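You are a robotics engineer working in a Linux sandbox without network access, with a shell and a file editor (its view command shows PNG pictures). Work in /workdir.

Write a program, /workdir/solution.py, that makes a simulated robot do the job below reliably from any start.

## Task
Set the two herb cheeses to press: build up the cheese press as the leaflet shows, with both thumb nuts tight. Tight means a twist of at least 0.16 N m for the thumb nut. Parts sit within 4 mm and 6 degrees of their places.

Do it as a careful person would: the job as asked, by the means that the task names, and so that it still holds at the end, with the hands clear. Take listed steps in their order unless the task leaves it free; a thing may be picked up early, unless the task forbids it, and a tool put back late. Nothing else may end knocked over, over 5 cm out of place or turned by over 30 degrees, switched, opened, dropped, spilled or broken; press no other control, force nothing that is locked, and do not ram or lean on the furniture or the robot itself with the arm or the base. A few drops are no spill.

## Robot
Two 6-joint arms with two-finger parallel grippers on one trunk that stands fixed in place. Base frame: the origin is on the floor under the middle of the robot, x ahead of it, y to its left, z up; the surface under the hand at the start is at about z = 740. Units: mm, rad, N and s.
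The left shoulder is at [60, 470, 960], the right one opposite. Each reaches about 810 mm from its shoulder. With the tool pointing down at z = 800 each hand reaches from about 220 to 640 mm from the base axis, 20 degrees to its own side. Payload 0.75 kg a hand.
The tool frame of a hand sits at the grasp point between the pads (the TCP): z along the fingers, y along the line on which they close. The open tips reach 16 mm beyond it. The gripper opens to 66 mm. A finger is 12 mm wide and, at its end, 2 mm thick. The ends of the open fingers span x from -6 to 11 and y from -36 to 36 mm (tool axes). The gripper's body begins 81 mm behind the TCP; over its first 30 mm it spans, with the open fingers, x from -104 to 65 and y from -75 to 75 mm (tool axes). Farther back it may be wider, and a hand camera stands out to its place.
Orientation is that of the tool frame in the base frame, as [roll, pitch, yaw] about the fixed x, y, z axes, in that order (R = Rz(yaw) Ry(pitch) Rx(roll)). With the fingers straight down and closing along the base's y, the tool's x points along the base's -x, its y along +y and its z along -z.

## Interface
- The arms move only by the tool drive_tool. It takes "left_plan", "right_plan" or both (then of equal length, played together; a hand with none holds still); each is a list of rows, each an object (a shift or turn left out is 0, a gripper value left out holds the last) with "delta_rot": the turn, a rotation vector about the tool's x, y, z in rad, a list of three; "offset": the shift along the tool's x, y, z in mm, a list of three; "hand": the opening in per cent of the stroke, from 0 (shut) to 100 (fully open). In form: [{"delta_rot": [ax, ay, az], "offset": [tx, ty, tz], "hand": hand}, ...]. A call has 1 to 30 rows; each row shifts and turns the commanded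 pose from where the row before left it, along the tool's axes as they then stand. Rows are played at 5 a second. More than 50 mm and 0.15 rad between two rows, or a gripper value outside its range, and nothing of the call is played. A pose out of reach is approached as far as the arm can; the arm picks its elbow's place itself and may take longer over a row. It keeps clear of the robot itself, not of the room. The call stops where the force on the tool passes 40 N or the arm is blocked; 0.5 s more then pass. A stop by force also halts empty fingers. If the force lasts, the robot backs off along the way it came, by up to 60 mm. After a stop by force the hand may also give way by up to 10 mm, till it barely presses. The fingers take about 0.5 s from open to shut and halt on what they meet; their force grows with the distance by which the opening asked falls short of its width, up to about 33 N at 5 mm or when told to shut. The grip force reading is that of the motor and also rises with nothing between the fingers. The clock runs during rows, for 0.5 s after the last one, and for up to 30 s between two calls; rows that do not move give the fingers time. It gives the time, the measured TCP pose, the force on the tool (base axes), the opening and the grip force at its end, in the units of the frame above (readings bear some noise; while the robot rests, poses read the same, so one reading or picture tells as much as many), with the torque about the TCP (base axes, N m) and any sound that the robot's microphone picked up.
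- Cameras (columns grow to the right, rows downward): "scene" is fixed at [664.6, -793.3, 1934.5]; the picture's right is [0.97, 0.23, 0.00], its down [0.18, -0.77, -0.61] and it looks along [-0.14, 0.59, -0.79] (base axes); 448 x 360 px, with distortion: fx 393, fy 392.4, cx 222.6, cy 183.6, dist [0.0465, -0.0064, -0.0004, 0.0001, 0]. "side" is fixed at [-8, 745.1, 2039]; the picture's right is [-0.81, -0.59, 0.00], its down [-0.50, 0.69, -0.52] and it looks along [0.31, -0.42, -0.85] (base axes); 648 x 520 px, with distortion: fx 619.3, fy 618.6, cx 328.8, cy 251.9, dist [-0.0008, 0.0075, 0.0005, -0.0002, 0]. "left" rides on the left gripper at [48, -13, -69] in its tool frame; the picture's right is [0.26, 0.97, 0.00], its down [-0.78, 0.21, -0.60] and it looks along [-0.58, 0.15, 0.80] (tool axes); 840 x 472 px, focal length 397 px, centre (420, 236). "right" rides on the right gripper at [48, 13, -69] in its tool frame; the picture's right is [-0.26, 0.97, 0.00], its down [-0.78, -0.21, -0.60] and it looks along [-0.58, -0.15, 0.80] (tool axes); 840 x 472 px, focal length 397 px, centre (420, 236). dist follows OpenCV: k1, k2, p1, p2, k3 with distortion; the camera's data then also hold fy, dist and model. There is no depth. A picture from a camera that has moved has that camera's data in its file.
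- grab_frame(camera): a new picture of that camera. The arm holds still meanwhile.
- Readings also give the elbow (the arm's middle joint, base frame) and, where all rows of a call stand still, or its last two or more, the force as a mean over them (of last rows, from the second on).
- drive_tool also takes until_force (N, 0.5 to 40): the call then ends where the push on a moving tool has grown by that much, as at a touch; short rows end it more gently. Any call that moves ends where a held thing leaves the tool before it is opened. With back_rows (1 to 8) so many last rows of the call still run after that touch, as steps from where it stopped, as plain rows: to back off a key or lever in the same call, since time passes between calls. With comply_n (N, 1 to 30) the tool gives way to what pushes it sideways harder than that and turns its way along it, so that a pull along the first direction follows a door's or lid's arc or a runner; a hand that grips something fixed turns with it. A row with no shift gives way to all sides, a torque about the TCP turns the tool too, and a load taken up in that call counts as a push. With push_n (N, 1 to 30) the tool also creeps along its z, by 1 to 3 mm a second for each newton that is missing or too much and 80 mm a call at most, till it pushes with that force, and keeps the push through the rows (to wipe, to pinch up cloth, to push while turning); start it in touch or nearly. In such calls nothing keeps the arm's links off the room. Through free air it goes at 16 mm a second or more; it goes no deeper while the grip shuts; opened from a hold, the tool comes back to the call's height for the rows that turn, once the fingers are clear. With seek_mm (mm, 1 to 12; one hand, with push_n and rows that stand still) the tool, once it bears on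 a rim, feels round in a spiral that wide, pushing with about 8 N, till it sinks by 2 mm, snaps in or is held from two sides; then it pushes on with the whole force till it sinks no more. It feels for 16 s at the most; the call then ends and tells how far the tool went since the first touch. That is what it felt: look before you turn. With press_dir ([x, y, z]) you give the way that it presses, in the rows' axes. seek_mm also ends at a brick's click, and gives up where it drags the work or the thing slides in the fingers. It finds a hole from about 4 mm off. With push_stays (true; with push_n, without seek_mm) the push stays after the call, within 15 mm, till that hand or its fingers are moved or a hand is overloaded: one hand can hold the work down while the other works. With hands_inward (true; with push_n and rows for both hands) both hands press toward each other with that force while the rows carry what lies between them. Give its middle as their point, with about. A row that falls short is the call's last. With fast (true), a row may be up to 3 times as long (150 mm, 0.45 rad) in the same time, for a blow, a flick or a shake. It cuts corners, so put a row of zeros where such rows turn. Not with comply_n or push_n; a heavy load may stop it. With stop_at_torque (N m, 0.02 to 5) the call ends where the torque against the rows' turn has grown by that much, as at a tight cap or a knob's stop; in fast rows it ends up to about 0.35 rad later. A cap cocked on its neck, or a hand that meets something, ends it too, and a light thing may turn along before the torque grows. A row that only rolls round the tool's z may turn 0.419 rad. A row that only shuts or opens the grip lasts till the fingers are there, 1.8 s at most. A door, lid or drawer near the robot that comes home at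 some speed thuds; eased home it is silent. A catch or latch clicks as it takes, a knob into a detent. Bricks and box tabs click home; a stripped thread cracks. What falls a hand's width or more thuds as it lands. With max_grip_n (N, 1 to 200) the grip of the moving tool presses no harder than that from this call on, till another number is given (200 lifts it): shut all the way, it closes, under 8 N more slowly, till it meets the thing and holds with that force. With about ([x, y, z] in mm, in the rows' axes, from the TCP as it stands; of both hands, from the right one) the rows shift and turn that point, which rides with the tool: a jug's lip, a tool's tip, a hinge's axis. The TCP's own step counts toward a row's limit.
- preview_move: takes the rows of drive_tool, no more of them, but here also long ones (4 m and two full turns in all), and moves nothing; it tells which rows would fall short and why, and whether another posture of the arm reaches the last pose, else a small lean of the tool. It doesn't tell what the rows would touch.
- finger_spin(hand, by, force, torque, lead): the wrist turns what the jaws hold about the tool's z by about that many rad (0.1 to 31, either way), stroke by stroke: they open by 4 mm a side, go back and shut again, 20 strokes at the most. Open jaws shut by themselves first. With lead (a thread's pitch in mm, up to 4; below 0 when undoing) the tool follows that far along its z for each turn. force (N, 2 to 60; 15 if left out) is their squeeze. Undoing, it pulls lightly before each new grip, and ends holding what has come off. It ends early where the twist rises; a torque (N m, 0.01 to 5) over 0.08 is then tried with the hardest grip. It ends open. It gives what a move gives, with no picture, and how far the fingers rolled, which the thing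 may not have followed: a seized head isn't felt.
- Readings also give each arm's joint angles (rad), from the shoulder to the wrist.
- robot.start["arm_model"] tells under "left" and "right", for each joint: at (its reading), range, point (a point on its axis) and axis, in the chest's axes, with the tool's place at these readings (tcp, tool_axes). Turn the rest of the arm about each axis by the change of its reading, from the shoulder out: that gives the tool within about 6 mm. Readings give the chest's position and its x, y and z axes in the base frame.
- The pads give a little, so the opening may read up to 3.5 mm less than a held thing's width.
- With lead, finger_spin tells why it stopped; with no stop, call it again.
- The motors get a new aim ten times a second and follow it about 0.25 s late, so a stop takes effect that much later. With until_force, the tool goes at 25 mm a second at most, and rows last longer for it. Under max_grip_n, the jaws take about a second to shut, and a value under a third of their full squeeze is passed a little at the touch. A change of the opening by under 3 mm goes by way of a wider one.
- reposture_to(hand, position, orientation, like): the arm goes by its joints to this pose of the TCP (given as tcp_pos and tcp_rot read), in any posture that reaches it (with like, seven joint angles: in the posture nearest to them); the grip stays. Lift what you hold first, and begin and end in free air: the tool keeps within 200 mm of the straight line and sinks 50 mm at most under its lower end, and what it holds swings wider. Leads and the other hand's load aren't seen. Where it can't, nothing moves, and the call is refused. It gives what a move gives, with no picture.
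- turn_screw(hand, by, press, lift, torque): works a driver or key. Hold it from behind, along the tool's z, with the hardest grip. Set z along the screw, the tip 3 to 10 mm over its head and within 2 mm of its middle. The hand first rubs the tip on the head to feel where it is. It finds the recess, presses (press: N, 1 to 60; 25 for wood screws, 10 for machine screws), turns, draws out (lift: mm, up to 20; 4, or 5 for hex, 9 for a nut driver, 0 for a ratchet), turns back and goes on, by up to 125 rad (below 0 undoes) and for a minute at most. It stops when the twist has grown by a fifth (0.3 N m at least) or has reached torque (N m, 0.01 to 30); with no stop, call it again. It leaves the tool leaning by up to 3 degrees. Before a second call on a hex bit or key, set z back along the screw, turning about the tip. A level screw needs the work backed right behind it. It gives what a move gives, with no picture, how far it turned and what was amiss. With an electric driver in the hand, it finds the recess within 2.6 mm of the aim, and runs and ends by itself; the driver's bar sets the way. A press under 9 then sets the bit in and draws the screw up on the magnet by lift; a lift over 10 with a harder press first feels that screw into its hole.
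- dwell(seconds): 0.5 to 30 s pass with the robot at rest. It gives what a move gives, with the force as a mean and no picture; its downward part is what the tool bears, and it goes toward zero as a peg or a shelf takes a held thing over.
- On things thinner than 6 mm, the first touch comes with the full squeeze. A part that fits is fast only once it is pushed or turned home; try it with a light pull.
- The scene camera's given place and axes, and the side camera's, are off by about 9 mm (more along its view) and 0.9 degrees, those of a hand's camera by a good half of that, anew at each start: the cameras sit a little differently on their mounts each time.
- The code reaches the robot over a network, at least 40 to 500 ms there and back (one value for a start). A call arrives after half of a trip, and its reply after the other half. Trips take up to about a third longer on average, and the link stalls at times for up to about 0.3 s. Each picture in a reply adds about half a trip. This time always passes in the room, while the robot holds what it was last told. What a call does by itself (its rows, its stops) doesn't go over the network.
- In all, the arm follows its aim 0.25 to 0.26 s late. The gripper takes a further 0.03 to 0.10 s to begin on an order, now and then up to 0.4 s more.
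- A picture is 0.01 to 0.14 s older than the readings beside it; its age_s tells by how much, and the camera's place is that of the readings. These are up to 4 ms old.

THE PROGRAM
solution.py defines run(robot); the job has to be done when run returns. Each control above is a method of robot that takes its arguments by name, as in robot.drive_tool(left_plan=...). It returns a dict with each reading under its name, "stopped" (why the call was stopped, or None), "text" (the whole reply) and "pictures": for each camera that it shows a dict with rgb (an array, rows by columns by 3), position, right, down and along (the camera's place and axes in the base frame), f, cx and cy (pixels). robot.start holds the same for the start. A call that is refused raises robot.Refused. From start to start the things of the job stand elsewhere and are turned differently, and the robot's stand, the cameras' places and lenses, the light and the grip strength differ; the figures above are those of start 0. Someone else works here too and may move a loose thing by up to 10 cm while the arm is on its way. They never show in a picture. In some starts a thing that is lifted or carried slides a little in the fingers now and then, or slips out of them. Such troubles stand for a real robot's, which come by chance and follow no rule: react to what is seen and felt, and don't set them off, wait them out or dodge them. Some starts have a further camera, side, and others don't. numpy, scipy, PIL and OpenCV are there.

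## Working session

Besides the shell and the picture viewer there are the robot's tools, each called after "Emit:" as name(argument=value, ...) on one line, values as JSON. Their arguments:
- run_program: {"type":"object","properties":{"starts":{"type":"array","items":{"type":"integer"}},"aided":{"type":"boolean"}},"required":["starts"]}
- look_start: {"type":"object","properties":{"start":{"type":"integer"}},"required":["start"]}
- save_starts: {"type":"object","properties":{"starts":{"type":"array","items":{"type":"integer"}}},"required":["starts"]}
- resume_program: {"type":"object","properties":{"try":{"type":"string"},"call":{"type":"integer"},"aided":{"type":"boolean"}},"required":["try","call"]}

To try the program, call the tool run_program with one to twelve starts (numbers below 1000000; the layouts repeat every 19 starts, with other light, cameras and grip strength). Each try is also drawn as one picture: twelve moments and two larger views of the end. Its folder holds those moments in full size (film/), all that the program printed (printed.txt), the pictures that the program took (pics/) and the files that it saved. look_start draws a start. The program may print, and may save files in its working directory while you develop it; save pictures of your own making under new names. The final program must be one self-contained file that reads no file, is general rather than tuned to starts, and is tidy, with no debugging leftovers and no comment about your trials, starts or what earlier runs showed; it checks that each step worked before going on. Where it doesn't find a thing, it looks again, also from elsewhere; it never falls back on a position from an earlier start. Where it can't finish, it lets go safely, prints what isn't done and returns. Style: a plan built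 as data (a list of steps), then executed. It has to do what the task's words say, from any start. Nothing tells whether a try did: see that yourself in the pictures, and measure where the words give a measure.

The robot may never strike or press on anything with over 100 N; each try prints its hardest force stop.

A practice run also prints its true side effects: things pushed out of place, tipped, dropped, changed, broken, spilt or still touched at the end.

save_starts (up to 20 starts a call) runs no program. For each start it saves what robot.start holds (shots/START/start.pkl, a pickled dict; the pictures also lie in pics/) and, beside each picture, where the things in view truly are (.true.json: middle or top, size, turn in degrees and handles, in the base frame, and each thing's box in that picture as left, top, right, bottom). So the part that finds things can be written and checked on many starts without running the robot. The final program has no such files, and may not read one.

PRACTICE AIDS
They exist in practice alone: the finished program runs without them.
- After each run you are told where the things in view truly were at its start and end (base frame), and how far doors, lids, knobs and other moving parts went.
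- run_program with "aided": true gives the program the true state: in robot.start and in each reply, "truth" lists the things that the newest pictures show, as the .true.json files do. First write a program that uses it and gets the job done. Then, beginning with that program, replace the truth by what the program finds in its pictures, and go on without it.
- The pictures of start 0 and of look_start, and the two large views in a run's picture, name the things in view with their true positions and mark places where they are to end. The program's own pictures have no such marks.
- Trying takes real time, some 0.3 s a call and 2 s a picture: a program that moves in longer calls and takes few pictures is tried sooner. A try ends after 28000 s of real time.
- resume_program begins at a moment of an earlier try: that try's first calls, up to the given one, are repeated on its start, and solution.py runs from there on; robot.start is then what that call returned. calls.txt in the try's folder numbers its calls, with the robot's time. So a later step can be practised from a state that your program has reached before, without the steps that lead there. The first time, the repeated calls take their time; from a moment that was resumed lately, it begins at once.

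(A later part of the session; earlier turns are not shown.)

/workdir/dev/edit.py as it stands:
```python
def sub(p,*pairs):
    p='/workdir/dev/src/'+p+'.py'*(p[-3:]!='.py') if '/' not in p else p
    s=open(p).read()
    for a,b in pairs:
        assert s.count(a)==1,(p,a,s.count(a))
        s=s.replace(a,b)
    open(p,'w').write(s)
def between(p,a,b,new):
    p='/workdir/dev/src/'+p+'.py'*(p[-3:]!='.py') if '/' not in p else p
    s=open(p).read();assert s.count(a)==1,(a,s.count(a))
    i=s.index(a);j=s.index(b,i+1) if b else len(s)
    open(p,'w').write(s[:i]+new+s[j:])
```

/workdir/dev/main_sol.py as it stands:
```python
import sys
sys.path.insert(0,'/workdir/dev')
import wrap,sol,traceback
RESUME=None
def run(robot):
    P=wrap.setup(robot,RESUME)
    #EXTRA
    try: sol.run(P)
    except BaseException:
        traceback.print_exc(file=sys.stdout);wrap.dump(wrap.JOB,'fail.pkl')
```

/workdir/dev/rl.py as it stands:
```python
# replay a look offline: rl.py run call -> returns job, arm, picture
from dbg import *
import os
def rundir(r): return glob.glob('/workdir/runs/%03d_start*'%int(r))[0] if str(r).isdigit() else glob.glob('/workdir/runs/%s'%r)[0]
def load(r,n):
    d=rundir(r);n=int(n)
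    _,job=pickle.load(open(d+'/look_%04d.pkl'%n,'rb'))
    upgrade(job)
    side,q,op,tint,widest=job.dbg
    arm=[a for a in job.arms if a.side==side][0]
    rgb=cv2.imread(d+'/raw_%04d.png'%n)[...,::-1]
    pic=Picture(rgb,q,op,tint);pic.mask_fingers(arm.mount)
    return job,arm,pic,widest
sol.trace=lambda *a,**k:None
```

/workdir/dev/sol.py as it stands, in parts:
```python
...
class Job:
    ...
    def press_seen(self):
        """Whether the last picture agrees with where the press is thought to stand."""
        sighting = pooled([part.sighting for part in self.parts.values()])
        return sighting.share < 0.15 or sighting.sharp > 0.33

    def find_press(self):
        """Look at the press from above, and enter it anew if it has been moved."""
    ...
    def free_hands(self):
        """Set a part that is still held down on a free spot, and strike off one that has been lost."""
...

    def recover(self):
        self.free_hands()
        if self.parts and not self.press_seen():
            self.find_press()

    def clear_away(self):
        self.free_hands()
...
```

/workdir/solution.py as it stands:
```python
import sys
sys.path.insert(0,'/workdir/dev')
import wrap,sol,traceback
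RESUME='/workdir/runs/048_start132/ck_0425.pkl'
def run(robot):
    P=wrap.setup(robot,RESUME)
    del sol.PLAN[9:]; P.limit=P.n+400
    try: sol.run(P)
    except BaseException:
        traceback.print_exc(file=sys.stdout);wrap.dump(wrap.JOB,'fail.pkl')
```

```bash
cd /workdir/dev; cat src/d_world.py | sed -n 1,330p
```

```text
# ---------------------------------------------------------------------------- the arms' geometry

SHOULDERS = {"left": np.array([60.0, 470.0, 960.0]), "right": np.array([60.0, -470.0, 960.0])}
MOUNTS = {"left": frame((48, -13, -69), np.radians([-31.13, -23.9, 72.39])),
          "right": frame((48, 13, -69), np.radians([-25.68, -33.25, 100.75]))}
UPPER_ARM, FOREARM, HAND = np.array([59.55, 0, 300]), 300.0, 199.7
JOINT_AXES = np.eye(3)[[2, 1, 1, 2, 1, 2]]
JOINT_SHIFTS = np.array([(0, 0, 0), (0, 0, 0), UPPER_ARM, UP * FOREARM, (0, 0, 0), (0, 0, 0)])


def joint_frames(side, joints):
    frames = [frame(SHOULDERS[side])]
    for shift, axis, angle in zip(JOINT_SHIFTS, JOINT_AXES, joints):
        frames.append(frames[-1] @ frame(shift, axis * angle))
    return frames[1:]


def forward(side, joints):
    return joint_frames(side, joints)[-1] @ rise(HAND)


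def backward(side, poses):
    """The joint angles for tool poses, elbow up; a pose out of reach gets a straight arm."""
    x, y, z = (poses[..., :3, 3] - HAND * poses[..., :3, 2] - SHOULDERS[side]).T
    upper, kink = norm(UPPER_ARM), np.arctan2(UPPER_ARM[0], UPPER_ARM[2])
    bend = np.arccos(np.clip((x * x + y * y + z * z - upper ** 2 - FOREARM ** 2) / (2 * upper * FOREARM), -1, 1))
    waist = np.arctan2(y, x)
    lean = np.arctan2(np.hypot(x, y), z) - kink - np.arctan2(FOREARM * np.sin(bend), upper + FOREARM * np.cos(bend))
    forearm = Rotation.from_euler("ZY", np.transpose([waist, lean + bend + kink])).as_matrix()
    hand = np.swapaxes(forearm, -1, -2) @ poses[..., :3, :3]
    return np.transpose([waist, lean, bend + kink, np.arctan2(hand[..., 1, 2], hand[..., 0, 2]),
                         np.arccos(np.clip(hand[..., 2, 2], -1, 1)), np.arctan2(hand[..., 2, 1], -hand[..., 2, 0])])


class Chain:
    """An arm's geometry with what is known of its errors: the offsets of its joint readings, of its
    shoulder and of its tool, and a small remainder at the tool that changes with the posture."""
    SPREAD = np.r_[np.array([2, 1, 1, 4, 2, 3.5]) * DEG,
                   [4, 4, 2], np.repeat([0.12 * DEG, 1.2, 0.25 * DEG, 0.4, 0.07 * DEG], 3)]
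    SIZE, REMAINDER = len(SPREAD), slice(18, None)

    def __init__(self, side):
        self.side, self.mount, self.tint = side, MOUNTS[side], None
        self.errors = np.zeros(self.SIZE)
        self.joints = self.joints_at_look = np.zeros(6)

    def prior(self):
        """The errors' covariance: the tool may be degrees off, but its tips only some millimetres."""
        joints = backward(self.side, frame(SHOULDERS[self.side] + (520, 0, -140), (0, np.pi, 0)))
        tips = np.array([forward(self.side, joints + step)[:3, 3] for step in 1e-4 * np.eye(6)])
        slopes = np.pad((tips - forward(self.side, joints)[:3, 3]) / 1e-4, ((0, self.SIZE - 6), (0, 0)))
        return inv(np.diag(self.SPREAD ** -2.0) + slopes @ slopes.T / 3.0 ** 2)

    def misfits(self):
        """The displacements of the shoulder and of the tool."""
        tool = self.errors[12:18] + self.errors[self.REMAINDER]
        return frame(self.errors[6:9]) @ about(SHOULDERS[self.side], self.errors[9:12]), frame(tool[:3], tool[3:])

    def pose_at(self, joints):
        shoulder, tool = self.misfits()
        return shoulder @ forward(self.side, joints + self.errors[:6]) @ tool

    def pose(self):
        return self.pose_at(self.joints)

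    def camera(self):
        return self.pose() @ self.mount

    def joints_for(self, pose):
        """What the joints read when the tool truly has this pose."""
        shoulder, tool = self.misfits()
        return backward(self.side, inv(shoulder) @ pose @ inv(tool)) - self.errors[:6]

    def wrist(self, poses):
        """Where the wrist is, from the shoulder, when the tool has these poses."""
        return poses[..., :3, 3] - HAND * poses[..., :3, 2] - SHOULDERS[self.side] - self.errors[6:9]

    def slopes(self, points, gradients):
        """Pixels per unit of each error, for points that stand still in the room."""
        frames = joint_frames(self.side, self.joints + self.errors[:6])
        joints = [cross(points - at[:3, 3], gradients) @ (at[:3, :3] @ axis) for at, axis in zip(frames, JOINT_AXES)]
        pose = self.pose()
        tool = motion_slopes(points, gradients, pose[:3, 3], pose[:3, :3])
        return -np.c_[np.transpose(joints), motion_slopes(points, gradients, SHOULDERS[self.side], np.eye(3)),
                      tool, tool]

    def shift(self, step):
        self.errors = self.errors + step


def align_roughly(views):
    """Set the offsets of the arms' joints and shoulders so that the landmarks of all views fall together."""
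    arms, seen = list(dict.fromkeys(arm for arm, _ in views)), []
    for arm, picture in views:
        arm.joints = picture.joints
        seen.append(landmarks(picture, arm.camera()))
    names = [(view, kind) for view, marks in enumerate(seen) for kind, _ in marks]
    pairs = np.array([(i, j) for (i, first), (j, second) in itertools.combinations(enumerate(names), 2)
                      if first[0] != second[0] and first[1] == second[1]], int).reshape(-1, 2)

    def gaps(offsets):
        spots = []
        for arm, own in zip(arms, offsets.reshape(-1, 8)):
            arm.errors = np.pad(own, (0, Chain.SIZE - 8))
        for (arm, picture), marks in zip(views, seen):
            arm.joints = picture.joints
            camera = arm.camera()
            spots += [on_level(camera, pixel[None], TABLE + KINDS[kind].prisms[0].middle[2])[0, :2]
                      for kind, pixel in marks]
        return np.subtract(*np.reshape(spots, (-1, 2))[pairs.T]).ravel()

    information = inv(block_diag(*(arm.prior()[:8, :8] for arm in arms)))
    offsets = np.zeros(len(information))
    for scale in np.geomspace(45, 5, 14):
        now = gaps(offsets)
        slopes = np.transpose([gaps(offsets + step) - now for step in 1e-4 * np.eye(len(offsets))]) / 1e-4
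        weights = np.repeat((1 + (norm(now.reshape(-1, 2), axis=1) / scale) ** 2) ** -2.0, 2) / scale ** 2
        offsets -= np.linalg.solve(information + slopes.T @ (slopes * weights[:, None]),
                                   slopes.T @ (weights * now) + information @ offsets)
    gaps(offsets)


# ---------------------------------------------------------------------------- what is where

ON_TABLE = np.array([40, 40, 0.2, 0.15 * DEG, 0.15 * DEG, 20 * DEG])
SHIFTED = np.array([15, 15, 0, 0, 0, 10 * DEG])
SEATED = np.array([1, 1, 0.8, 0.5 * DEG, 0.5 * DEG, 1 * DEG])
IN_FINGERS = np.array([2.5, 0.4, 3.5, 0.9 * DEG, 5 * DEG, 1.5 * DEG])
PERCHED = np.array([40, 40, 5, 5 * DEG, 5 * DEG, 20 * DEG])  # a cheese may stand on the slate or on its edge
LEANING = np.array([8, 8, 8, 7 * DEG, 7 * DEG, 7 * DEG])  # a part that has dropped may lean on others

# The share of a thing's outline that was in view; the shares of that part which lay on an edge, had
# the thing's colour inside, and had another colour outside as well; and a tally of hits and misses.
Sighting = namedtuple("Sighting", "share sharp coloured distinct tally")
UNSEEN = Sighting(0, 0, 0, 0, 0)
NEAR = 680.0  # things farther from the camera are neither entered nor struck off


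def pooled(sightings):
    """Several sightings as one, each weighted by its share."""
    table = np.array([UNSEEN, *sightings], float)
    totals = table.sum(0)
    return Sighting(totals[0], *(table[:, 0] @ table[:, 1:-1] / max(totals[0], 1e-9)), totals[-1])


def overlap(kind, pose, other_kind, other_pose, margin=8):
    """Whether two things of one colour would take up much the same room."""
    first, second = KINDS[kind].prisms[0], KINDS[other_kind].prisms[0]
    between = inv(pose) @ other_pose
    return KINDS[kind].colour == KINDS[other_kind].colour and min(
        first.distance(apply(between, second.middle)), second.distance(apply(inv(between), first.middle))) < margin


def turned_like(kind, pose, model):
    """Of the poses in which a part looks the same, the one whose heading is nearest to the model's."""
    angle = bearing((inv(pose) @ model)[:2, 0])
    return pose @ spin(np.pi * round(angle / np.pi) if KINDS[kind].turns else angle)


def gap_to(thing, place):
    """How far any point of a part's body is from where it would be at the place."""
    vertices, pose = KINDS[thing.kind].prisms[0].vertices, thing.pose()
    return norm(apply(pose, vertices) - apply(turned_like(thing.kind, place, pose), vertices), axis=1).max()


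def height_of(kind, pose):
    """How far a thing's lowest point is above the table."""
    return min(apply(pose, prism.vertices)[:, 2].min() for prism in KINDS[kind].prisms) - TABLE


def drawing(camera, things):
    """The labels that these things would have in a picture."""
    labels = np.zeros(SIZE[::-1], np.uint8)
    bodies = [(apply(thing.pose(), prism.vertices), KINDS[thing.kind].colour) for thing in things for prism in thing.prisms]
    for vertices, colour in sorted(bodies, key=lambda body: body[0][:, 2].min()):
        paint(labels, apply(inv(camera), vertices), LABEL[colour])
    return labels


def clear_of(camera, covered):
    """The pixels of the work area that keep a margin from the covered ones."""
    area = np.zeros(covered.shape, np.uint8)
    spots = apply(inv(camera), corners(*(np.linspace(*span, 30) for span in WORK_AREA.T), (TABLE + 10,)))
    paint(area, spots[spots[:, 2] > 30], 1)
    return (area > 0) & (cv2.dilate(covered.astype(np.uint8), np.ones((7, 7), np.uint8)) == 0)


def fill_of(kind, camera, blob):
    """A blob's size on the table, as a multiple of a kind's; nothing if it is far away."""
    ground = on_level(camera, blob, TABLE + 10)
    area = cv2.contourArea(ground[:, :2].astype(np.float32)) * (norm(ground.mean(0) - camera[:3, 3]) < NEAR)
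    return area / np.prod(np.ptp(KINDS[kind].prisms[0].rim[:, :2], axis=0))


def lobes_of(kind, picture, blob):
    """The lobes of a part's size that stand out against the table from a larger blob, such as the leaflet's."""
    if 0 < fill_of(kind, picture.camera, blob) < 3:
        return []
    radius = 1.5 * KINDS[kind].prisms[0].radius * FOCAL / (picture.camera[2, 3] - TABLE)
    core = cv2.distanceTransform(cv2.medianBlur(np.uint8(picture.labels != LABEL["table"]), 15), cv2.DIST_L2, 5) > radius
    lobes = cv2.fillPoly(np.zeros_like(picture.labels), [blob.astype(np.int32)], 1)
    lobes &= cv2.distanceTransform(np.uint8(~core), cv2.DIST_L2, 5) > radius + 3
    return [lobe for lobe in blobs_of(lobes) if fill_of(kind, picture.camera, lobe) > 0.6]


class Thing:
    """A part. Its parent is None in the room, its support once it is fitted, an arm while it is held.
    It is sure once it has been made out from several sides; a pinned one is never struck off."""

    def __init__(self, kind):
        self.kind, self.prisms = kind, KINDS[kind].prisms
        self.local, self.parent, self.place = None, None, np.zeros(3)
        self.sighting, self.evidence, self.sure, self.pinned = UNSEEN, 0.0, False, False

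    def pose(self):
        return self.local if self.parent is None else self.parent.pose() @ self.local

    def middle(self):
        return apply(self.pose(), self.prisms[0].middle)

    def vertices(self):
        return np.vstack([prism.vertices for prism in self.prisms])

    def distance_from_footprint(self, other):
        """How far another thing's middle lies outside of the ground that this one covers."""
        body = self.prisms[0]
        return body.distance(apply(inv(self.pose()), other.middle()) * (1, 1, 0) + body.middle)

    def shift(self, step):
        self.local = nudged(self.local, step)

    def turn_half_a_lobe(self):
        self.local = self.local @ spin(np.pi / 8)

    def seen(self):
        """Whether the last picture showed it where it is thought to be."""
        return self.sighting.share > 0.04 and self.sighting.sharp > (0.35 if self.sighting.coloured > 0.6 else 0.6)


class World:
    """One Kalman filter over the arms' errors and the poses of all things, fed by their outlines."""

    def __init__(self, arms):
        self.arms, self.things = arms, []
        self.covariance = None
        self.forget()

    def forget(self):
        self.things = []
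        self.covariance = block_diag(*(arm.prior() for arm in self.arms))

    def block(self, member):
        if member in self.arms:
            start = Chain.SIZE * self.arms.index(member)
            return slice(start, start + Chain.SIZE)
        start = Chain.SIZE * len(self.arms) + 6 * self.things.index(member)
        return slice(start, start + 6)

    def drop(self, thing):
        block = self.block(thing)
        self.covariance = np.delete(np.delete(self.covariance, block, 0), block, 1)
        self.things.remove(thing)

    def put(self, thing, pose, spread, parent=None, pivot=None):
        """Enter a thing at a pose, in place of what was known of it."""
        if thing in self.things:
            self.drop(thing)
        thing.parent, thing.local = parent, pose if parent is None else inv(parent.pose()) @ pose
        sunk = thing.kind == "cheese" and parent not in self.arms and any(
            other.kind == "mould" and overlap(thing.kind, pose, other.kind, other.pose()) for other in self.things)
        thing.prisms = SUNK_CHEESE if sunk else KINDS[thing.kind].prisms
        self.things.append(thing)
        self.covariance = np.pad(self.covariance, (0, 6))
        self.doubt(thing, spread, pivot)

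    def doubt(self, thing, spread, pivot=None):
        """Add uncertainty to a thing's pose, in its parent's axes; turns are about the pivot."""
        root = np.diag(np.array(spread, float))
        if pivot is not None:
            root[:3, 3:] = cross(root[3:, 3:], thing.local[:3, 3] - pivot).T
        self.covariance[self.block(thing), self.block(thing)] += root @ root.T

    def loose(self, kind):
        """The things of a kind that stand about, the best attested first."""
        return sorted((thing for thing in self.things if thing.kind == kind and thing.parent is None),
                      key=lambda thing: -thing.evidence)

    def take_stock(self):
        """Accept the best attested things, as many as there are of each kind, and strike off their doubles."""
        accepted = []
        for thing in sorted(self.things, key=lambda thing: (not thing.pinned, -thing.evidence)):
            if any(KINDS[thing.kind].colour == KINDS[other.kind].colour and other.distance_from_footprint(thing) < 2
                   for other in accepted):
                self.drop(thing)
            elif sum(other.kind == thing.kind for other in accepted) < KINDS[thing.kind].count:
                thing.sure = True
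                accepted.append(thing)

    def dismiss(self, colour):
        """Strike off the things of a colour that are not sure."""
        for thing in [thing for thing in self.things if KINDS[thing.kind].colour == colour and not thing.sure]:
            self.drop(thing)

    def in_view(self, camera):
        shown = []
        for thing in self.things:
            local = apply(inv(camera) @ thing.pose(), thing.vertices()[::4])
            inside = (abs(pixels_of(local) - CENTRE) < SIZE / 2).all(1) & (local[:, 2] > 10)
            if inside.any() and local[inside, 2].min() < 750:
                shown.append(thing)
        return shown

    def outlines(self, camera, picture):
        """For each thing in view: its visible edge points and normals in its own frame, their roles,
        and the share of its outline that they make up."""
        shown, eye = self.in_view(camera), camera[:3, 3]
        bodies = [(index, thing.pose(), prism) for index, thing in enumerate(shown) for prism in thing.prisms]
        pieces, masks = [], {colour: np.zeros_like(picture.labels) for colour in COLOURS}
        for index, pose, prism in bodies:
            paint(masks[KINDS[shown[index].kind].colour], apply(inv(camera) @ pose, prism.vertices), 1)
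        for number, (index, pose, prism) in enumerate(bodies):
            points, normals, outer = prism.edges(apply(inv(pose), eye))
            placed = apply(pose, points)
            pixels, across, _ = in_picture(camera, placed, normals @ pose[:3, :3].T)
            backed = lookup(masks[KINDS[shown[index].kind].colour], pixels + 4 * across)
            roles = np.where(outer, np.where(backed, BACKED, OUTER), BORE)
            if prism.role is not None:
                roles[:] = prism.role
            pieces.append(np.c_[points, normals, placed, roles, np.tile((index, number), (len(points), 1)),
```

```bash
cd /workdir/runs; awk '$1>=100 && $1<=200' 040_start110/trace.txt | grep -v -E " (lower|lift|guess|slide|stroke|wring|bear) " | cut -c1-260; cat 040_start110/printed.txt | head
```

```text
104 hover sighting=(0.55 0.18 0.75 0.45 -51.20) moved=[0.19 -0.07 -0.00]
104 SETBACK why=the grid is not where it was
117 examined spot=[631.65 214.77 750.00] found=[653.06 282.30 742.71] axis=[0.00 0.00 1.00]
117 plan arm=left cost=6.41 direct=True tilt=22.00 slant=(0 0 0) at=[653.06 282.30 740.46] lie=0.13
120 hover sighting=(0.41 0.80 1.00 1.00 32.00) moved=[-0.01 0.01 0.50]
126 hover sighting=(0.54 0.56 0.92 0.92 8.60) moved=[-0.32 -0.29 -0.12]
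136 down short=-0.65
137 shut opening=7.20
140 truth kind=grid err=[0.65 -0.47 -1.07] yaw=-0.39 tilt=(1.00 1.28) inhand=[3.75 0.62 15.03] base=True
140 held sighting=(0.24 0.52 0.96 0.96 3.80) at=[9.94 -0.07 29.69] axis=[-0.37 -0.00 -0.93] press=(0.01 0.50 1.00 1.00 0.20)
145 truth kind=grid err=[0.21 -0.64 1.40] yaw=0.02 tilt=(0.00 2.54) inhand=[3.41 0.24 14.28] base=True
145 held sighting=(0.25 0.58 0.96 0.90 7.00) at=[10.16 -0.01 31.37] axis=[-0.33 -0.00 -0.94] press=(0.14 0.10 0.00 0.00 -44.75)
154 truth kind=grid err=[0.44 0.37 -1.05] yaw=-0.39 tilt=(0.00 0.64) inhand=[4.24 0.34 14.72] base=True
154 held sighting=(0.21 0.59 0.93 0.93 4.60) at=[9.56 -0.11 29.76] axis=[-0.36 0.00 -0.93] press=(0.21 0.70 1.00 1.00 21.60)
154 placed short=-0.96 error=[-1.95 2.04 1.28] tilt=0.64
165 seat sighting=(1.29 0.71 1.00 1.00 70.20) error=[0.93 -0.18 0.86] home=[0.27 0.06 18.12]
165 step name=fit the first mould t=356.60 cpu=21.54 wall=223.50
165 plan arm=left cost=3.07 direct=True tilt=12.00 slant=(0 0 0) at=[428.56 361.91 739.59] lie=0.36
168 hover sighting=(0.65 0.60 1.00 1.00 35.55) moved=[0.04 0.06 0.01]
174 hover sighting=(0.82 0.61 0.99 0.99 46.00) moved=[-0.00 0.11 0.01]
183 down short=0.40
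184 shut opening=58.80
187 truth kind=mould err=[0.77 -0.40 0.23] yaw=0.00 tilt=(0.00 0.73) inhand=[4.60 0.30 21.24] base=True
187 held sighting=(0.69 0.71 1.00 1.00 51.15) at=[11.65 -0.09 50.64] axis=[-0.21 0.00 -0.98] press=(0.38 0.87 0.99 0.99 42.85)
193 truth kind=mould err=[0.58 -0.30 0.34] yaw=0.00 tilt=(0.00 0.30) inhand=[4.81 0.19 21.02] base=True
193 held sighting=(0.69 0.67 1.00 0.99 47.15) at=[11.71 -0.09 50.57] axis=[-0.21 -0.00 -0.98] press=(0.44 0.79 0.98 0.98 42.20)
Setback while trying to fit the grid: the grid is not where it was
Setback while trying to fit the bar: the right arm stopped short (stopped in row 10 (right hand): the held thing left the tool; the commanded pose is now the measured one)
The first nut is tight: 0.25 N m beyond its free run.
The second nut is tight: 0.27 N m beyond its free run.
The cheeses are set to press.
```

```bash
cd /workdir/dev; cat src/d_world.py | sed -n 330,640p
```

```text
            pieces.append(np.c_[points, normals, placed, roles, np.tile((index, number), (len(points), 1)),
                                lookup(picture.labels, pixels) != LABEL["unseen"]][thinned(pixels, 3.5)])
        if not pieces:
            return {}
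        table = np.vstack(pieces)
        placed, roles, owners, numbers, visible = table[:, 6:9], *table[:, 9:12].T, table[:, 12] > 0
        for number, (_, pose, prism) in enumerate(bodies):
            tested = visible & (numbers != number)
            visible[tested] = ~prism.hides(apply(inv(pose), eye), apply(inv(pose), placed[tested]))
        outlines = {}
        for index, thing in enumerate(shown):
            own = visible & (owners == index)
            if (own & (roles > FAINT)).sum() > 5 or own.sum() > 20:
                share = visible[(owners == index) & (roles > FAINT)].mean()
                outlines[thing] = table[own, :3], table[own, 3:6], roles[own], share
        return outlines

    def measure(self, arm, picture, outlines, window):
        """How far the picture's edges lie from the outlines, and how that changes with the state."""
        owners = np.repeat(np.arange(len(outlines)), [len(outline[2]) for outline in outlines.values()])
        poses = np.array([thing.pose() for thing in outlines])[owners]
        points, normals, roles = (np.concatenate(column) for column in list(zip(*outlines.values()))[:3])
        points = np.einsum("nij,nj->ni", poses[:, :3, :3], points) + poses[:, :3, 3]
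        pixels, across, gradients = in_picture(arm.camera(), points, np.einsum("nij,nj->ni", poses[:, :3, :3], normals))
        slopes = np.zeros((len(points), len(self.covariance)))
        slopes[:, self.block(arm)] = arm.slopes(points, gradients)
        for index, member in enumerate(outlines):
            own = owners == index
            while isinstance(member, Thing):
                axes = np.eye(3) if member.parent is None else member.parent.pose()[:3, :3]
                slopes[own, self.block(member)] = motion_slopes(points[own], gradients[own], member.pose()[:3, 3], axes)
                member = member.parent
            if member is arm:
                slopes[own, self.block(arm)] = 0
        gains = norm(gradients, axis=1)
        leeway = np.hypot(1.2, 0.3 * gains).clip(max=3)
        windows = np.maximum(np.minimum(3 * np.sqrt(((slopes @ self.covariance) * slopes).sum(1)) + 1, window), leeway + 0.7)
        colours, wide = np.array([LABEL[KINDS[thing.kind].colour] for thing in outlines])[owners], windows > 6
        offsets, found = picture.sharp_edges(pixels, across, np.minimum(windows, 6), 1 * (roles == BORE) - (roles == LIT),
                                             np.where(roles == OUTER, colours, -1))
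        if wide.any():
            offsets[wide], found[wide] = picture.colour_edges(pixels[wide], across[wide], windows[wide], colours[wide])
            found &= ~wide | (roles == OUTER)
        hits = found & (abs(offsets) < leeway)
        inside, outside = (lookup(picture.labels, pixels + sign * (leeway[:, None] + 1.3) * across) == colours
                           for sign in (-1, 1))
        biases = np.zeros((len(points), len(outlines), 3))
        biases[np.arange(len(points)), owners] = np.c_[1.5 * (roles != BORE), across] * np.hypot(0.2, 0.08 * gains)[:, None]
        for index, (thing, outline) in enumerate(outlines.items()):
            solid, outer = (owners == index) & (roles > FAINT), (owners == index) & (roles > BORE)
            ends = hits[owners == index][(outline[2] > FAINT) & (abs(outline[1][:, 0]) > 0.1)]
            oblong_part = KINDS[thing.kind].turns and not thing.pinned  # its sides fit even if it has moved along them
            sharp = 1.7 * ends.mean() if oblong_part and len(ends) > 11 else 1
            thing.sighting = UNSEEN if not outer.any() else Sighting(
                outline[3], min(hits[solid].mean(), sharp), inside[outer].mean(),
                (inside & (~outside | (roles < OUTER)))[outer].mean(),
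                (hits - np.where(roles == BORE, 0.15, 0.6))[solid].sum() + (inside[outer] - 0.8).sum())
        self.dbg = owners, roles, offsets, found, gradients, points  #dbg
        return np.c_[slopes, biases.reshape(len(points), -1)][found], offsets[found]

    def fit(self, arm, picture, widest):
        """Move the estimate till the outlines lie on the picture's edges."""
        total = information = inv(self.covariance)
        moved = np.zeros(len(self.covariance))
        for thing in self.things:
            thing.sighting = UNSEEN
        for windows in ([size for size in (36, 26, 18) if size <= widest], (12, 8, 5), (3, 2, 2)):
            outlines = self.outlines(arm.camera(), picture) if windows else {}
            for window in windows if outlines else ():
                step, total = robust_step(*self.measure(arm, picture, outlines, window), max(window / 4, 0.6),
                                          information, -information @ moved)
                moved += step
                for member in self.arms + self.things:
                    member.shift(step[self.block(member)])
        covariance = inv(total)
        self.covariance = (covariance + covariance.T) / 2

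    def snapshot(self):
        return self.covariance.copy(), [arm.errors for arm in self.arms], {thing: thing.local for thing in self.things}

    def restore(self, snapshot):
        self.covariance, self.things = snapshot[0].copy(), list(snapshot[2])
        for arm, errors in zip(self.arms, snapshot[1]):
            arm.errors = errors
        for thing, local in snapshot[2].items():
            thing.local = local

    def unexplained(self, camera, picture, known):
        """The labels without the known things, and the pixels of the work area that are clear of these."""
        covered = drawing(camera, known) > 0
        return np.where(covered, np.uint8(LABEL["unseen"]), picture.labels), clear_of(camera, covered)

    def discover(self, camera, labels, free):
        """Score, pose and kind of each thing in the free part of a picture."""
        finds = []
        for colour in COLOURS:
            for blob in blobs_of((labels == LABEL[colour]) & free):
                matches = [(*match(kind, at_rest(kind), labels, camera, blob), kind) for kind in KINDS
                           if KINDS[kind].colour == colour and 0.35 < fill_of(kind, camera, blob) < 9]
                if matches:
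                    finds.append(max(matches, key=lambda found: found[0]))
        return [found for found in finds if found[0] > 0.72]

    def age(self, arm):
        """Let the remainder of the arm's error fade with the way that it has gone since it last looked."""
        kept = min(0.9, np.exp(-norm(arm.joints - arm.joints_at_look) / 0.4))
        remainder = np.arange(len(self.covariance))[self.block(arm)][Chain.REMAINDER]
        self.covariance[remainder] *= kept
        self.covariance[:, remainder] *= kept
        self.covariance[remainder, remainder] += (1 - kept ** 2) * Chain.SPREAD[Chain.REMAINDER] ** 2
        arm.errors, arm.joints_at_look = arm.errors.copy(), arm.joints
        arm.errors[Chain.REMAINDER] *= kept

    def suspects(self, camera, distinct, sharp):
        """The loose things that were well in view in the last picture, but did not suit it that well."""
        return [thing for thing in self.things if thing.parent is None and thing.sighting.share > 0.35
                and norm(thing.pose()[:3, 3] - camera[:3, 3]) < NEAR
                and (thing.sighting.distinct < distinct and thing.sighting.sharp < sharp or thing.sighting.sharp < 0.3)]

    def second_guess(self, arm, picture, before, suspects, change, merit, widest):
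        """Fit again from the state before, with a change to the suspects. Return that state with the
        change made to those things whose merit it raises, and whether there are any."""
        was = {thing: merit(thing.sighting) for thing in suspects}
        self.restore(before)
        for thing in suspects:
            change(thing)
        self.fit(arm, picture, widest)
        bettered = [thing for thing in suspects if merit(thing.sighting) > was[thing] + 0.1]
        self.restore(before)
        for thing in bettered:
            change(thing)
        return self.snapshot(), bool(bettered)

    def allow_for_glare(self, camera, picture):
        """Brass mirrors the room when it is seen aslant, so what is pale about a washer nearby counts as tan."""
        halo = np.zeros_like(picture.labels)
        for washer in self.loose("washer"):
            if norm(washer.middle() - camera[:3, 3]) < 220:
                paint(halo, apply(inv(camera) @ washer.pose(), washer.vertices() * (1.5, 1.5, 1)), 1)
        picture.labels[(halo > 0) & (picture.labels == LABEL["pale"])] = LABEL["tan"]

    def observe(self, arm, picture, widest=12):
        """Take in a picture: refine what is known, drop what is gone, add what is new."""
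        arm.joints = picture.joints
        self.age(arm)
        self.allow_for_glare(arm.camera(), picture)
        knobs = [thing for thing in self.things if thing.kind == "nut" and norm((thing.pose() - arm.camera())[:3, 3]) < 280]
        for knob in knobs:
            self.doubt(knob, np.r_[0, 0, 0, 6 * DEG * knob.local[:3, 2]])
        before = self.snapshot()
        self.fit(arm, picture, widest)
        camera = arm.camera()
        knobs = [knob for knob in knobs if knob.sighting.share > 0.2 and knob.sighting.sharp < 0.6]
        if knobs:
            before, _ = self.second_guess(arm, picture, before, knobs, Thing.turn_half_a_lobe,
                                          lambda sighting: sighting.sharp, widest)
            self.fit(arm, picture, widest)
        suspects = self.suspects(camera, 0.8, 0.7)
        if suspects:
            before, shifted = self.second_guess(arm, picture, before, suspects, lambda thing: self.doubt(thing, SHIFTED),
                                                lambda sighting: max(sighting.distinct + sighting.sharp, 1.1) / 2, 36)
            widest = 36 if shifted else widest
            self.fit(arm, picture, widest)
        doubtful = [thing for thing in self.suspects(camera, 0.65, 0.6) if not thing.pinned]
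        gone = [thing for thing in doubtful if thing.sighting.share > 0.55 and (
            thing.sighting.coloured < 0.2 or thing.evidence < 1 and thing.sighting.distinct < 0.35)]
        new = []
        labels, free = self.unexplained(camera, picture, set(self.in_view(camera)) - set(doubtful))
        for score, pose, kind in self.discover(camera, labels, free):
            rivals = [thing for thing in self.things if overlap(thing.kind, thing.pose(), kind, pose)]
            if all(thing in doubtful and (thing.kind == kind or thing.evidence < 1 or thing in gone)
                   and score_of(thing.kind, thing.pose(), labels, camera) < score - 0.1 for thing in rivals):
                gone += [thing for thing in rivals if thing not in gone]
                new.append((kind, pose))
        if gone or new:
            self.restore(before)
            for thing in gone:
                self.drop(thing)
            for kind, pose in new:
                self.put(Thing(kind), pose, PERCHED if kind == "cheese" else ON_TABLE)
            self.fit(arm, picture, max(widest, 18))
        picture.camera = arm.camera()
        for thing in self.things:
            thing.evidence += thing.sighting.share * (thing.sighting.sharp + thing.sighting.distinct - 1)
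        for kind in KINDS:
            for better, worse in itertools.combinations(self.loose(kind), 2):
                if worse in self.things and not worse.pinned and overlap(kind, better.pose(), kind, worse.pose()):
                    self.drop(worse)

    def follow_slide(self, arm, picture, thing, looseness):
        """Allow for a held thing having slid in the fingers, and far if it does not suit the picture
        otherwise. One that hardly shows is left where it is."""
        before, trials = self.snapshot(), []
        for depth, spread in ((0, looseness), (0, 3), (5, 1), (10, 1), (15, 1)):
            thing.local = frame(-depth * arm.pose()[2, :3]) @ thing.local
            self.doubt(thing, IN_FINGERS * spread, FINGERTIP)
            start = self.snapshot()
            self.fit(arm, picture, 36)
            self.restore(before)
            if not trials and thing.sighting.share < 0.075:
                return
            trials.append((thing.seen() * thing.sighting.sharp + 0.15 * (not trials), start))
            if trials[0][0] > 0.7:
                break
        self.restore(max(trials, key=lambda trial: trial[0])[1])

    def review(self, views, thing):
        """Fit earlier pictures again, pool the sightings of one thing in them, and return the tally of all things."""
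        postures, sightings, tally = [arm.joints for arm in self.arms], [], 0
        for arm, picture in views:
            arm.joints = picture.joints
            self.age(arm)
            self.fit(arm, picture, 12)
            sightings.append(thing.sighting)
            tally += sum(other.sighting.tally for other in self.things)
        for arm, joints in zip(self.arms, postures):
            arm.joints = joints
        thing.sighting = pooled(sightings)
        return tally

    def is_new(self, kind, pose):
        return not any(overlap(kind, pose, thing.kind, thing.pose(), 8 if thing.kind == kind else 0.5)
                       for thing in self.things if thing.kind == kind or thing.parent is None and not thing.pinned)

    def levels_at(self, camera, blob):
        """The heights above the table at which something that shows as this blob may lie."""
        levels = {0, 18}
        for thing in self.in_view(camera):
            for prism in thing.prisms:
                top = apply(thing.pose(), prism.vertices)[:, 2].max()
                spot = apply(inv(thing.pose()), on_level(camera, blob, top + 5).mean(0))
                if top > TABLE + 30 and prism.role is None and prism.distance(spot) < 12:
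                    levels.add(round(top - TABLE))
        return levels

    def guesses(self, kind, picture, hints=()):
        """Scores and poses of a missing part that may lie any way up, even on other things: where a
        picture shows its colour unexpectedly, and around the hinted poses."""
        self.dismiss(KINDS[kind].colour)
        camera, colour = picture.camera, LABEL[KINDS[kind].colour]
        stray = (picture.labels == colour) & clear_of(camera, drawing(camera, self.in_view(camera)) == colour)
        blobs = [(lobe, level) for blob in blobs_of(stray) for lobe in (blob, *lobes_of(kind, picture, blob))
                 if 0.12 < fill_of(kind, camera, lobe) < 9 for level in self.levels_at(camera, lobe)]
        blobs += [(pixels_of(apply(inv(camera) @ hint, 1.5 * KINDS[kind].prisms[0].rim)), hint[2, 3] - TABLE)
                  for hint in hints]
        found = [match(kind, rise(level) @ at_rest(kind, fall), picture.labels, camera, blob, picture.edge_distances)
                 for blob, level in blobs for fall in (0, *FALLS.get(kind, ()))]
        return [guess for guess in found if guess[0] > 0.5 and self.is_new(kind, guess[1])]

    def depth_of(self, points):
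        """How far the points lie inside of the table or of the press's base."""
        base = self.loose("base")[0]
        local, plate = apply(inv(base.pose()), points), base.prisms[0]
        return np.maximum(-local[..., 2], np.minimum(plate.high - local[..., 2], (
            plate.rim[:, :2].max(0) - abs(local[..., :2])).min(-1)))

    def home_in(self, thing, pictures):
        """Move a thing to the pose nearby in which it suits all pictures at once, by a narrowing random search."""
        random, covariance, colour = np.random.default_rng(0), np.diag(LEANING ** 2), KINDS[thing.kind].colour
        for slack in np.geomspace(6, 1.3, 4):
            outlines = [(picture, outline) for picture in pictures
                        if (outline := self.outlines(picture.camera, picture).get(thing))]
            for _ in range(3 if outlines else 0):
                pose, middle = thing.pose(), thing.middle()
                steps, merits = random.multivariate_normal(np.zeros(6), covariance, 500), []
                motions = np.tile(np.eye(4), (len(steps), 1, 1))
                motions[:, :3, :3] = Rotation.from_rotvec(steps[:, 3:]).as_matrix()
                motions[:, :3, 3] = steps[:, :3] + middle - motions[:, :3, :3] @ middle
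                for picture, (points, normals, roles, _) in outlines:
                    across = in_picture(picture.camera, apply(pose, points), normals @ pose[:3, :3].T)[1]
                    pixels = pixels_of(apply(inv(picture.camera) @ motions @ pose, points))
                    merits.append(nearness(picture.edge_distances, pixels, across, slack)
                                  + (roles > BORE) * contrast(picture.labels, colour, pixels, across, slack + 1))
                sunk = self.depth_of(apply(motions @ pose, thing.vertices()[::3])).max(1)
                best = steps[np.argsort(0.03 * np.maximum(sunk, 1) - np.hstack(merits).mean(1))[:30]]
                thing.local = frame(best.mean(0)[:3]) @ about(middle, best.mean(0)[3:]) @ pose
                covariance = 0.85 * np.cov(best.T) + 0.3 * covariance

    def locate(self, kind, views, hints=()):
        """A missing part in the pose that suits some pictures best, not yet entered; None if no pose does."""
        pictures, poses = [picture for _, picture in views], list(hints)
        guesses = [guess for picture in pictures for guess in self.guesses(kind, picture, hints)]
        for _, pose in sorted(guesses, key=lambda guess: -guess[0]):
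            if all(norm((pose - other)[:3, 3]) > 15 or norm((pose - other)[:3, 2]) > 0.4 for other in poses):
                poses.append(pose)
        start, found = self.snapshot(), []
        without = self.review(views, Thing(kind))
        self.restore(start)
        for pose in poses[:len(hints) + 8]:
            thing = Thing(kind)
            self.put(thing, pose, SEATED)
            self.home_in(thing, pictures)
            rest = settled(kind, thing.pose())
            self.put(thing, rest if gap_to(thing, rest) < 2.5 else thing.pose(), SEATED)
            gain = self.review(views, thing) - without
            trace("guess", start=pose[:3, 3], at=thing.middle(), axis=thing.pose()[:3, 2], sighting=thing.sighting, gain=gain)  #dbg
            self.restore(start)
            share, sharp, _, distinct, tally = thing.sighting
            plausible = self.depth_of(apply(thing.pose(), thing.vertices())).max() < 3 and self.is_new(kind, thing.pose())
            if plausible and share > 0.8 and sharp > 0.45 and distinct > 0.55 and tally > 15 and gain > 0:
                found.append(thing)
        return max(found, key=lambda thing: thing.sighting.tally, default=None)
```

```bash
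cd /workdir/dev; cp -r src src_bak12; python - <<'E'
import sys
sys.path.insert(0,'/workdir/dev')
from edit import *
sub('g_job',
("        return sighting.share < 0.15 or sighting.sharp > 0.33\n","        return sighting.sharp > 0.33 or sighting.share < 0.15 and sighting.tally > -8\n"),
("""    def recover(self):
        self.free_hands()
        if self.parts and not self.press_seen():
            self.find_press()
""","""    def recover(self):
        press_was_seen = self.press_seen()
        self.free_hands()
        if not (press_was_seen and self.press_seen()):
            self.find_press()
"""))
E
cat use.sh; cat mkck.py; ls ../runs/048_start130 | grep -v look_ | head -40; awk '$1>=780 && $1<=900' ../runs/048_start130/trace.txt | grep -v -E " (lower|lift|guess|slide|stroke|wring|bear) " | cut -c1-260
```

```text
#!/bin/bash
# use.sh [run call] : build, and set the checkpoint from which solution.py resumes
cd /workdir/dev; python build.py
if [ -n "$1" ]; then d=$(ls -d /workdir/runs/$1*|head -1); sed "s#^RESUME=None#RESUME='$d/ck_$(printf %04d $2).pkl'#" main_sol.py > ../solution.py; else cp main_sol.py ../solution.py; fi
python -c "import sol"
# mkck.py run call: make a checkpoint from the state before a look
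from rl import *
import sys
d=rundir(sys.argv[1]);n=int(sys.argv[2])
_,job=pickle.load(open(d+'/look_%04d.pkl'%n,'rb'))
job.clutter=pickle.load(open(sorted(f for f in glob.glob(d+'/ck_*') if int(f[-8:-4])<n)[-1],'rb'))[1].clutter
pickle.dump((n,job),open(d+'/ck_%04d.pkl'%n,'wb'))
calls.txt
ck_0049.pkl
ck_0130.pkl
ck_0267.pkl
ck_0318.pkl
ck_0370.pkl
ck_0506.pkl
ck_0557.pkl
ck_0607.pkl
ck_0661.pkl
ck_0666.pkl
ck_0800.pkl
ck_0849.pkl
ck_1111.pkl
ck_1152.pkl
ck_1234.pkl
ck_1275.pkl
ck_1315.pkl
ck_1459.pkl
ck_1678.pkl
film
film.png
ov_0041_001.jpg
ov_0041_002.jpg
ov_0041_003.jpg
ov_0041_004.jpg
ov_0041_005.jpg
ov_0041_006.jpg
ov_0041_007.jpg
ov_0041_008.jpg
ov_0041_009.jpg
ov_0041_010.jpg
ov_0041_011.jpg
ov_0041_012.jpg
ov_0041_013.jpg
ov_0041_014.jpg
ov_0041_015.jpg
ov_0041_016.jpg
ov_0044_017.jpg
ov_0047_018.jpg
790 jiggle force=[-3.10 -4.40 9.50]
791 truth kind=bar err=[-1.20 -0.01 0.53] yaw=-0.02 tilt=(1.00 1.12) inhand=[16.49 -0.11 23.84] base=True
791 held sighting=(0.21 0.89 1.00 1.00 21.40) at=[12.07 0.10 31.26] axis=[0.62 0.00 -0.78] press=(1.11 0.70 0.96 0.92 72.25)
791 placed short=8.10 error=[0.52 0.95 7.97] tilt=1.12
800 seat sighting=(1.57 0.86 1.00 0.96 137.95) error=[0.79 0.44 -0.00] home=[0.79 0.44 112.00]
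800 step name=fit the first spring t=1339.70 cpu=132.11 wall=928.26
800 plan arm=right cost=3.78 direct=True tilt=0.00 slant=(0 0 0) at=[571.02 -527.79 740.10] lie=0.04 grip=((0 0 14) 0 17.40 0 False)
803 hover sighting=(1.00 0.79 1.00 1.00 23.60) moved=[0.09 -0.02 0.01]
808 hover sighting=(1.00 0.72 1.00 1.00 23.20) moved=[-0.16 -0.23 0.00]
817 down short=-0.63
818 shut opening=16.50
821 truth kind=spring err=[-0.21 -0.17 -0.30] yaw=0.00 tilt=(0.00 0.53) inhand=[1.37 0.13 9.34] base=True
821 held sighting=(0.51 0.78 1.00 1.00 17.60) at=[0.78 -0.04 27.03] axis=[0.02 0.01 -1.00] press=(2.30 0.78 0.95 0.94 172.75)
828 truth kind=spring err=[-0.41 0.57 0.00] yaw=0.00 tilt=(1.00 0.24) inhand=[1.07 0.79 8.88] base=True
828 held sighting=(0.51 0.83 1.00 1.00 19.60) at=[0.83 -0.06 26.87] axis=[0.02 0.01 -1.00] press=(2.05 0.74 0.98 0.96 148.60)
842 truth kind=spring err=[0.12 0.45 -0.81] yaw=0.00 tilt=(1.00 0.39) inhand=[1.04 0.33 9.35] base=True
842 held sighting=(0.41 0.89 0.92 0.92 15.20) at=[1.03 -0.03 26.53] axis=[0.02 0.01 -1.00] press=(1.39 0.71 0.95 0.93 87.05)
842 placed short=0.11 error=[-0.05 -0.82 0.22] tilt=0.39
849 seat sighting=(1.89 0.82 0.92 0.92 30.00) error=[-0.26 -1.10 0.14] home=[-105.26 -1.10 128.14]
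849 step name=fit the second spring t=1402.30 cpu=137.85 wall=976.10
849 plan arm=right cost=6.70 direct=True tilt=31.00 slant=(0 0 0) at=[520.74 -373.26 740.09] lie=0.17 grip=((0 0 14) 0 17.40 0 False)
853 hover sighting=(0.81 0.86 1.00 0.91 29.40) moved=[0.03 -0.16 0.00]
859 hover sighting=(1.00 0.82 1.00 0.95 33.40) moved=[-0.15 -0.02 0.00]
869 down short=-0.98
870 shut opening=17.40
873 truth kind=spring err=[-2.72 4.36 0.64] yaw=0.00 tilt=(1.00 1.26) inhand=[0.00 5.07 6.54] base=True
873 held sighting=(0.70 0.84 0.89 0.89 19.20) at=[10.26 -0.03 22.12] axis=[-0.51 0.00 -0.86] press=(0.06 0.00 0.50 0.14 -12.60)
880 truth kind=spring err=[-1.69 5.16 1.21] yaw=0.00 tilt=(1.00 0.10) inhand=[-1.42 4.98 6.72] base=True
880 held sighting=(0.70 0.82 0.89 0.89 18.20) at=[10.26 -0.02 22.13] axis=[-0.51 -0.00 -0.86] press=(0.14 0.17 0.57 0.14 -13.75)
889 jiggle force=[-0.60 -0.50 2.90]
891 truth kind=spring err=[-1.68 4.39 1.72] yaw=0.00 tilt=(1.00 0.18) inhand=[-1.41 4.40 6.03] base=True
891 held sighting=(0.61 0.84 0.92 0.92 18.00) at=[10.46 -0.00 21.86] axis=[-0.53 -0.00 -0.85] press=(0.15 0.18 0.59 0.18 -13.60)
891 placed short=49.73 error=[3.60 1.89 49.88] tilt=0.18
894 truth kind=spring err=[-2.30 4.26 1.16] yaw=0.00 tilt=(2.00 2.43) inhand=[-0.72 4.67 6.18] base=True
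894 held sighting=(0.66 0.83 0.87 0.87 16.40) at=[10.81 -0.04 21.56] axis=[-0.56 -0.00 -0.83] press=(0.04 0.22 0.00 0.00 -10.60)
```

```bash
cd /workdir/dev; cat wrap.py; cat final.py
```

```text
# development wrapper: counts calls, saves checkpoints and overlays, prints traces
import os,sys,pickle,time,traceback
os.environ['OMP_NUM_THREADS']='1'
import numpy as np,cv2
import sol
from dbg import upgrade
from dbg import overlay
BUDGET=2400;MAXT=5000
class Proxy:
    def __init__(s,robot,n=0): s.__dict__.update(robot=robot,n=n,start=robot.start,Refused=robot.Refused,last=robot.start,limit=n+BUDGET,t0=time.time(),truth=None,gauge=np.zeros(3))
    def __getattr__(s,k):
        f=getattr(s.robot,k)
        def g(**kw):
            if s.n>s.limit or time.time()>s.t0+MAXT: raise KeyboardInterrupt('budget')
            s.n+=1;r=f(**kw)
            if 't' in r: s.last=r
            if k=='grab_frame': s.truth=r.get('truth')
            if k=='grab_frame': cv2.imwrite('raw_%04d.png'%s.n,r['pictures'][kw['camera']]['rgb'][...,::-1],[16,1])
            if r.get('stopped'): trace('STOPPED',why=r['stopped'][:90])
            for l in r.get('text','').split('\n'):
                if 'sound' in l or 'heard' in l: trace('SOUND',l=l[:100])
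            return r
        return g
P=None;LOG=None;SHOWN=0
QUIET={'lower','turn','hover','held'}
def fmt(v):
    if isinstance(v,(float,np.floating)): return '%.2f'%v
    if isinstance(v,np.ndarray): return '['+' '.join('%.2f'%x for x in v.ravel())+']'
    if isinstance(v,tuple): return '('+' '.join(fmt(x) for x in v)+')'
    return str(v)
def trace(tag,**kw):
    line='%d %s '%(P.n,tag)+' '.join('%s=%s'%(k,fmt(v)) for k,v in kw.items())
    LOG.write(line+'\n');LOG.flush()
    if tag not in QUIET and VERBOSE: print(line)
def dump(job,name):
    for a in job.arms: a.robot=None
    pickle.dump((P.n,job),open(name,'wb'))
    for a in job.arms: a.robot=P
def middle(t):
    V=np.vstack([p.vertices for p in t.prisms]);m=(V.min(0)+V.max(0))/2
    return sol.apply(t.pose(),m)
def truth(job,arm):
    T=P.truth if isinstance(P.truth,list) else P.truth['things']
    pickle.dump(T,open('tr_%04d.pkl'%P.n,'wb'))
    def near(t):
        c=[x for x in T if x['name'].split()[-1]==t.kind]
        return min(c,key=lambda x:np.linalg.norm(x['centre']-middle(t))) if c else None
    b=job.parts['base'];tb=near(b)
    if tb: P.gauge=tb['centre']-middle(b)+(0,0,4.9)
    t=job.held_by(arm);x=t and near(t)
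    if x:
        yaw=(x['yaw']-np.degrees(sol.bearing(t.pose()[:2,0]))+90)%180-90 if sol.KINDS[t.kind].turns else 0
        trace('truth',kind=t.kind,err=x['centre']-middle(t)-P.gauge,yaw=float(yaw),tilt=(float(x.get('tilt',0)),float(np.degrees(sol.tilt_of(t.pose())))),inhand=sol.apply(np.linalg.inv(arm.pose()),x['centre']-P.gauge),base=bool(tb))
def show(job,arm,pic):
    global SHOWN
    SHOWN+=1
    try:
        if P.truth and job.parts: truth(job,arm)
    except Exception: traceback.print_exc(file=LOG)
    cv2.imwrite('ov_%04d_%03d.jpg'%(P.n,SHOWN),overlay(job.world,arm,pic),[1,85])
def before_look(job,arm,pic,widest):
    c,job.clutter=job.clutter,None
    job.dbg=(arm.side,pic.joints,pic.opening,pic.tint,widest)
    dump(job,'look_%04d.pkl'%P.n);job.clutter=c
def checkpoint(job,todo):
    dump(job,'ck_%04d.pkl'%P.n);trace('step',name=todo[0].title if todo else 'end',t=P.last['t'],cpu=time.process_time(),wall=time.time()-P.t0)
def failed(e):
    trace('SETBACK',why=str(e))
    if not isinstance(e,sol.Setback): traceback.print_exc(file=LOG);traceback.print_exc(file=sys.stdout,limit=-2)
VERBOSE=False;JOB=None
def setup(robot,ck=None):
    global P,LOG
    LOG=open('trace.txt','w')
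    n,old=pickle.load(open(ck,'rb')) if ck else (0,None)
    P=Proxy(robot,n)
    def resume(job,todo):
        global JOB
        JOB=job=old or job
        if old:
            for a in job.arms: a.robot=P;a.droop=a.drag=np.zeros(6)
            upgrade(job)
            todo=[s for s in todo[1:] if s.title.replace('fit the ','') not in job.parts]
        return job,todo
    sol.failed=failed
    sol.trace,sol.show,sol.checkpoint,sol.before_look,sol.resume=trace,show,checkpoint,before_look,resume
    return P
def inject(robot,chance,only=None,tip=0.5):
    """development only: let parts fall on their way, to exercise the recovery"""
    rng=np.random.default_rng(int(abs(robot.start['left_tcp_pos'][0])*10+abs(robot.start['right_tcp_pos'][1])*1000))
    bring=sol.Job.bring;done=set()
    def wrapped(job,arm,thing,fitting,model):
        entry=fitting.entry;seat=lambda:job.seat(fitting)
        key=len(job.parts)
        if key in done or (only and thing.kind not in only) or rng.random()>chance:
            done.add(key);return bring(job,arm,thing,fitting,model)
        done.add(key)
        load=sol.apply(thing.local,np.vstack([sol.skin(p.vertices,12) for p in thing.prisms]))
        if thing.kind in sol.FALLS and rng.random()<tip:
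            place=next(p for p in sol.free_places(thing.kind,False,job.terrain(),job.clutter,(thing.middle()+seat()[:3,3])/2+rng.normal(0,30,3)) if np.linalg.norm((p[:3,3]-sol.SHOULDERS[arm.side])[:2])<560)
            for _ in range(200):
                tool=sol.frame(place[:3,3]+(0,0,75))@sol.pointing(rng.uniform(0,6.3),(arm.transfer.tilt-np.radians(58)) if arm.transfer.tilt>0 else arm.transfer.tilt+np.radians(62))
                if sol.strain(arm,tool)<8 and sol.crowding(arm,tool,66,job.terrain())<4: break
            else: tool=arm.pose()
            job.travel(arm,tool);arm.open_to(66)
        else:
            rows=arm.rows_to([arm.joints_for(p)+arm.sag for p in sol.route(arm,sol.rise(entry+35)@model,job.terrain(),load)])
            k=max(3,int(len(rows)*rng.uniform(.25,.8)));rows=rows[:k];rows[-3]['hand']=100;arm.send(rows)
        arm.shut(200);arm.aim,arm.adrift=arm.joints,True
        raise sol.Setback('INJECTED drop of the '+thing.kind)
    sol.Job.bring=wrapped
# final.py [path]: the self-contained file, without the #dbg lines
import sys,glob,ast,builtins,symtable
text=''.join(open(f).read() for f in sorted(glob.glob('/workdir/dev/src/*.py')))
text=''.join(l for l in text.splitlines(True) if not l.rstrip().endswith('#dbg'))
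open(sys.argv[1] if len(sys.argv)>1 else '/workdir/solution.py','w').write(text)
top=symtable.symtable(text,'s','exec')
known={s.get_name() for s in top.get_symbols() if s.is_assigned() or s.is_imported() or s.is_namespace()}|set(dir(builtins))
used=set()
def walk(t):
    for s in t.get_symbols():
        if s.is_global() and s.is_referenced(): used.add(s.get_name())
    for c in t.get_children(): walk(c)
walk(top)
tree=ast.parse(text)
attrs={n.attr for n in ast.walk(tree) if isinstance(n,ast.Attribute) and isinstance(n.ctx,ast.Load)}
meths={f.name for c in ast.walk(tree) if isinstance(c,ast.ClassDef) for f in c.body if isinstance(f,ast.FunctionDef) and not f.name.startswith('__')}
print('undefined',sorted(used-known),'unused',sorted(known-used-set(dir(builtins))-{'run'}),sorted(meths-attrs))
print(len(text.splitlines()),'lines, longest',max(map(len,text.splitlines())))
```

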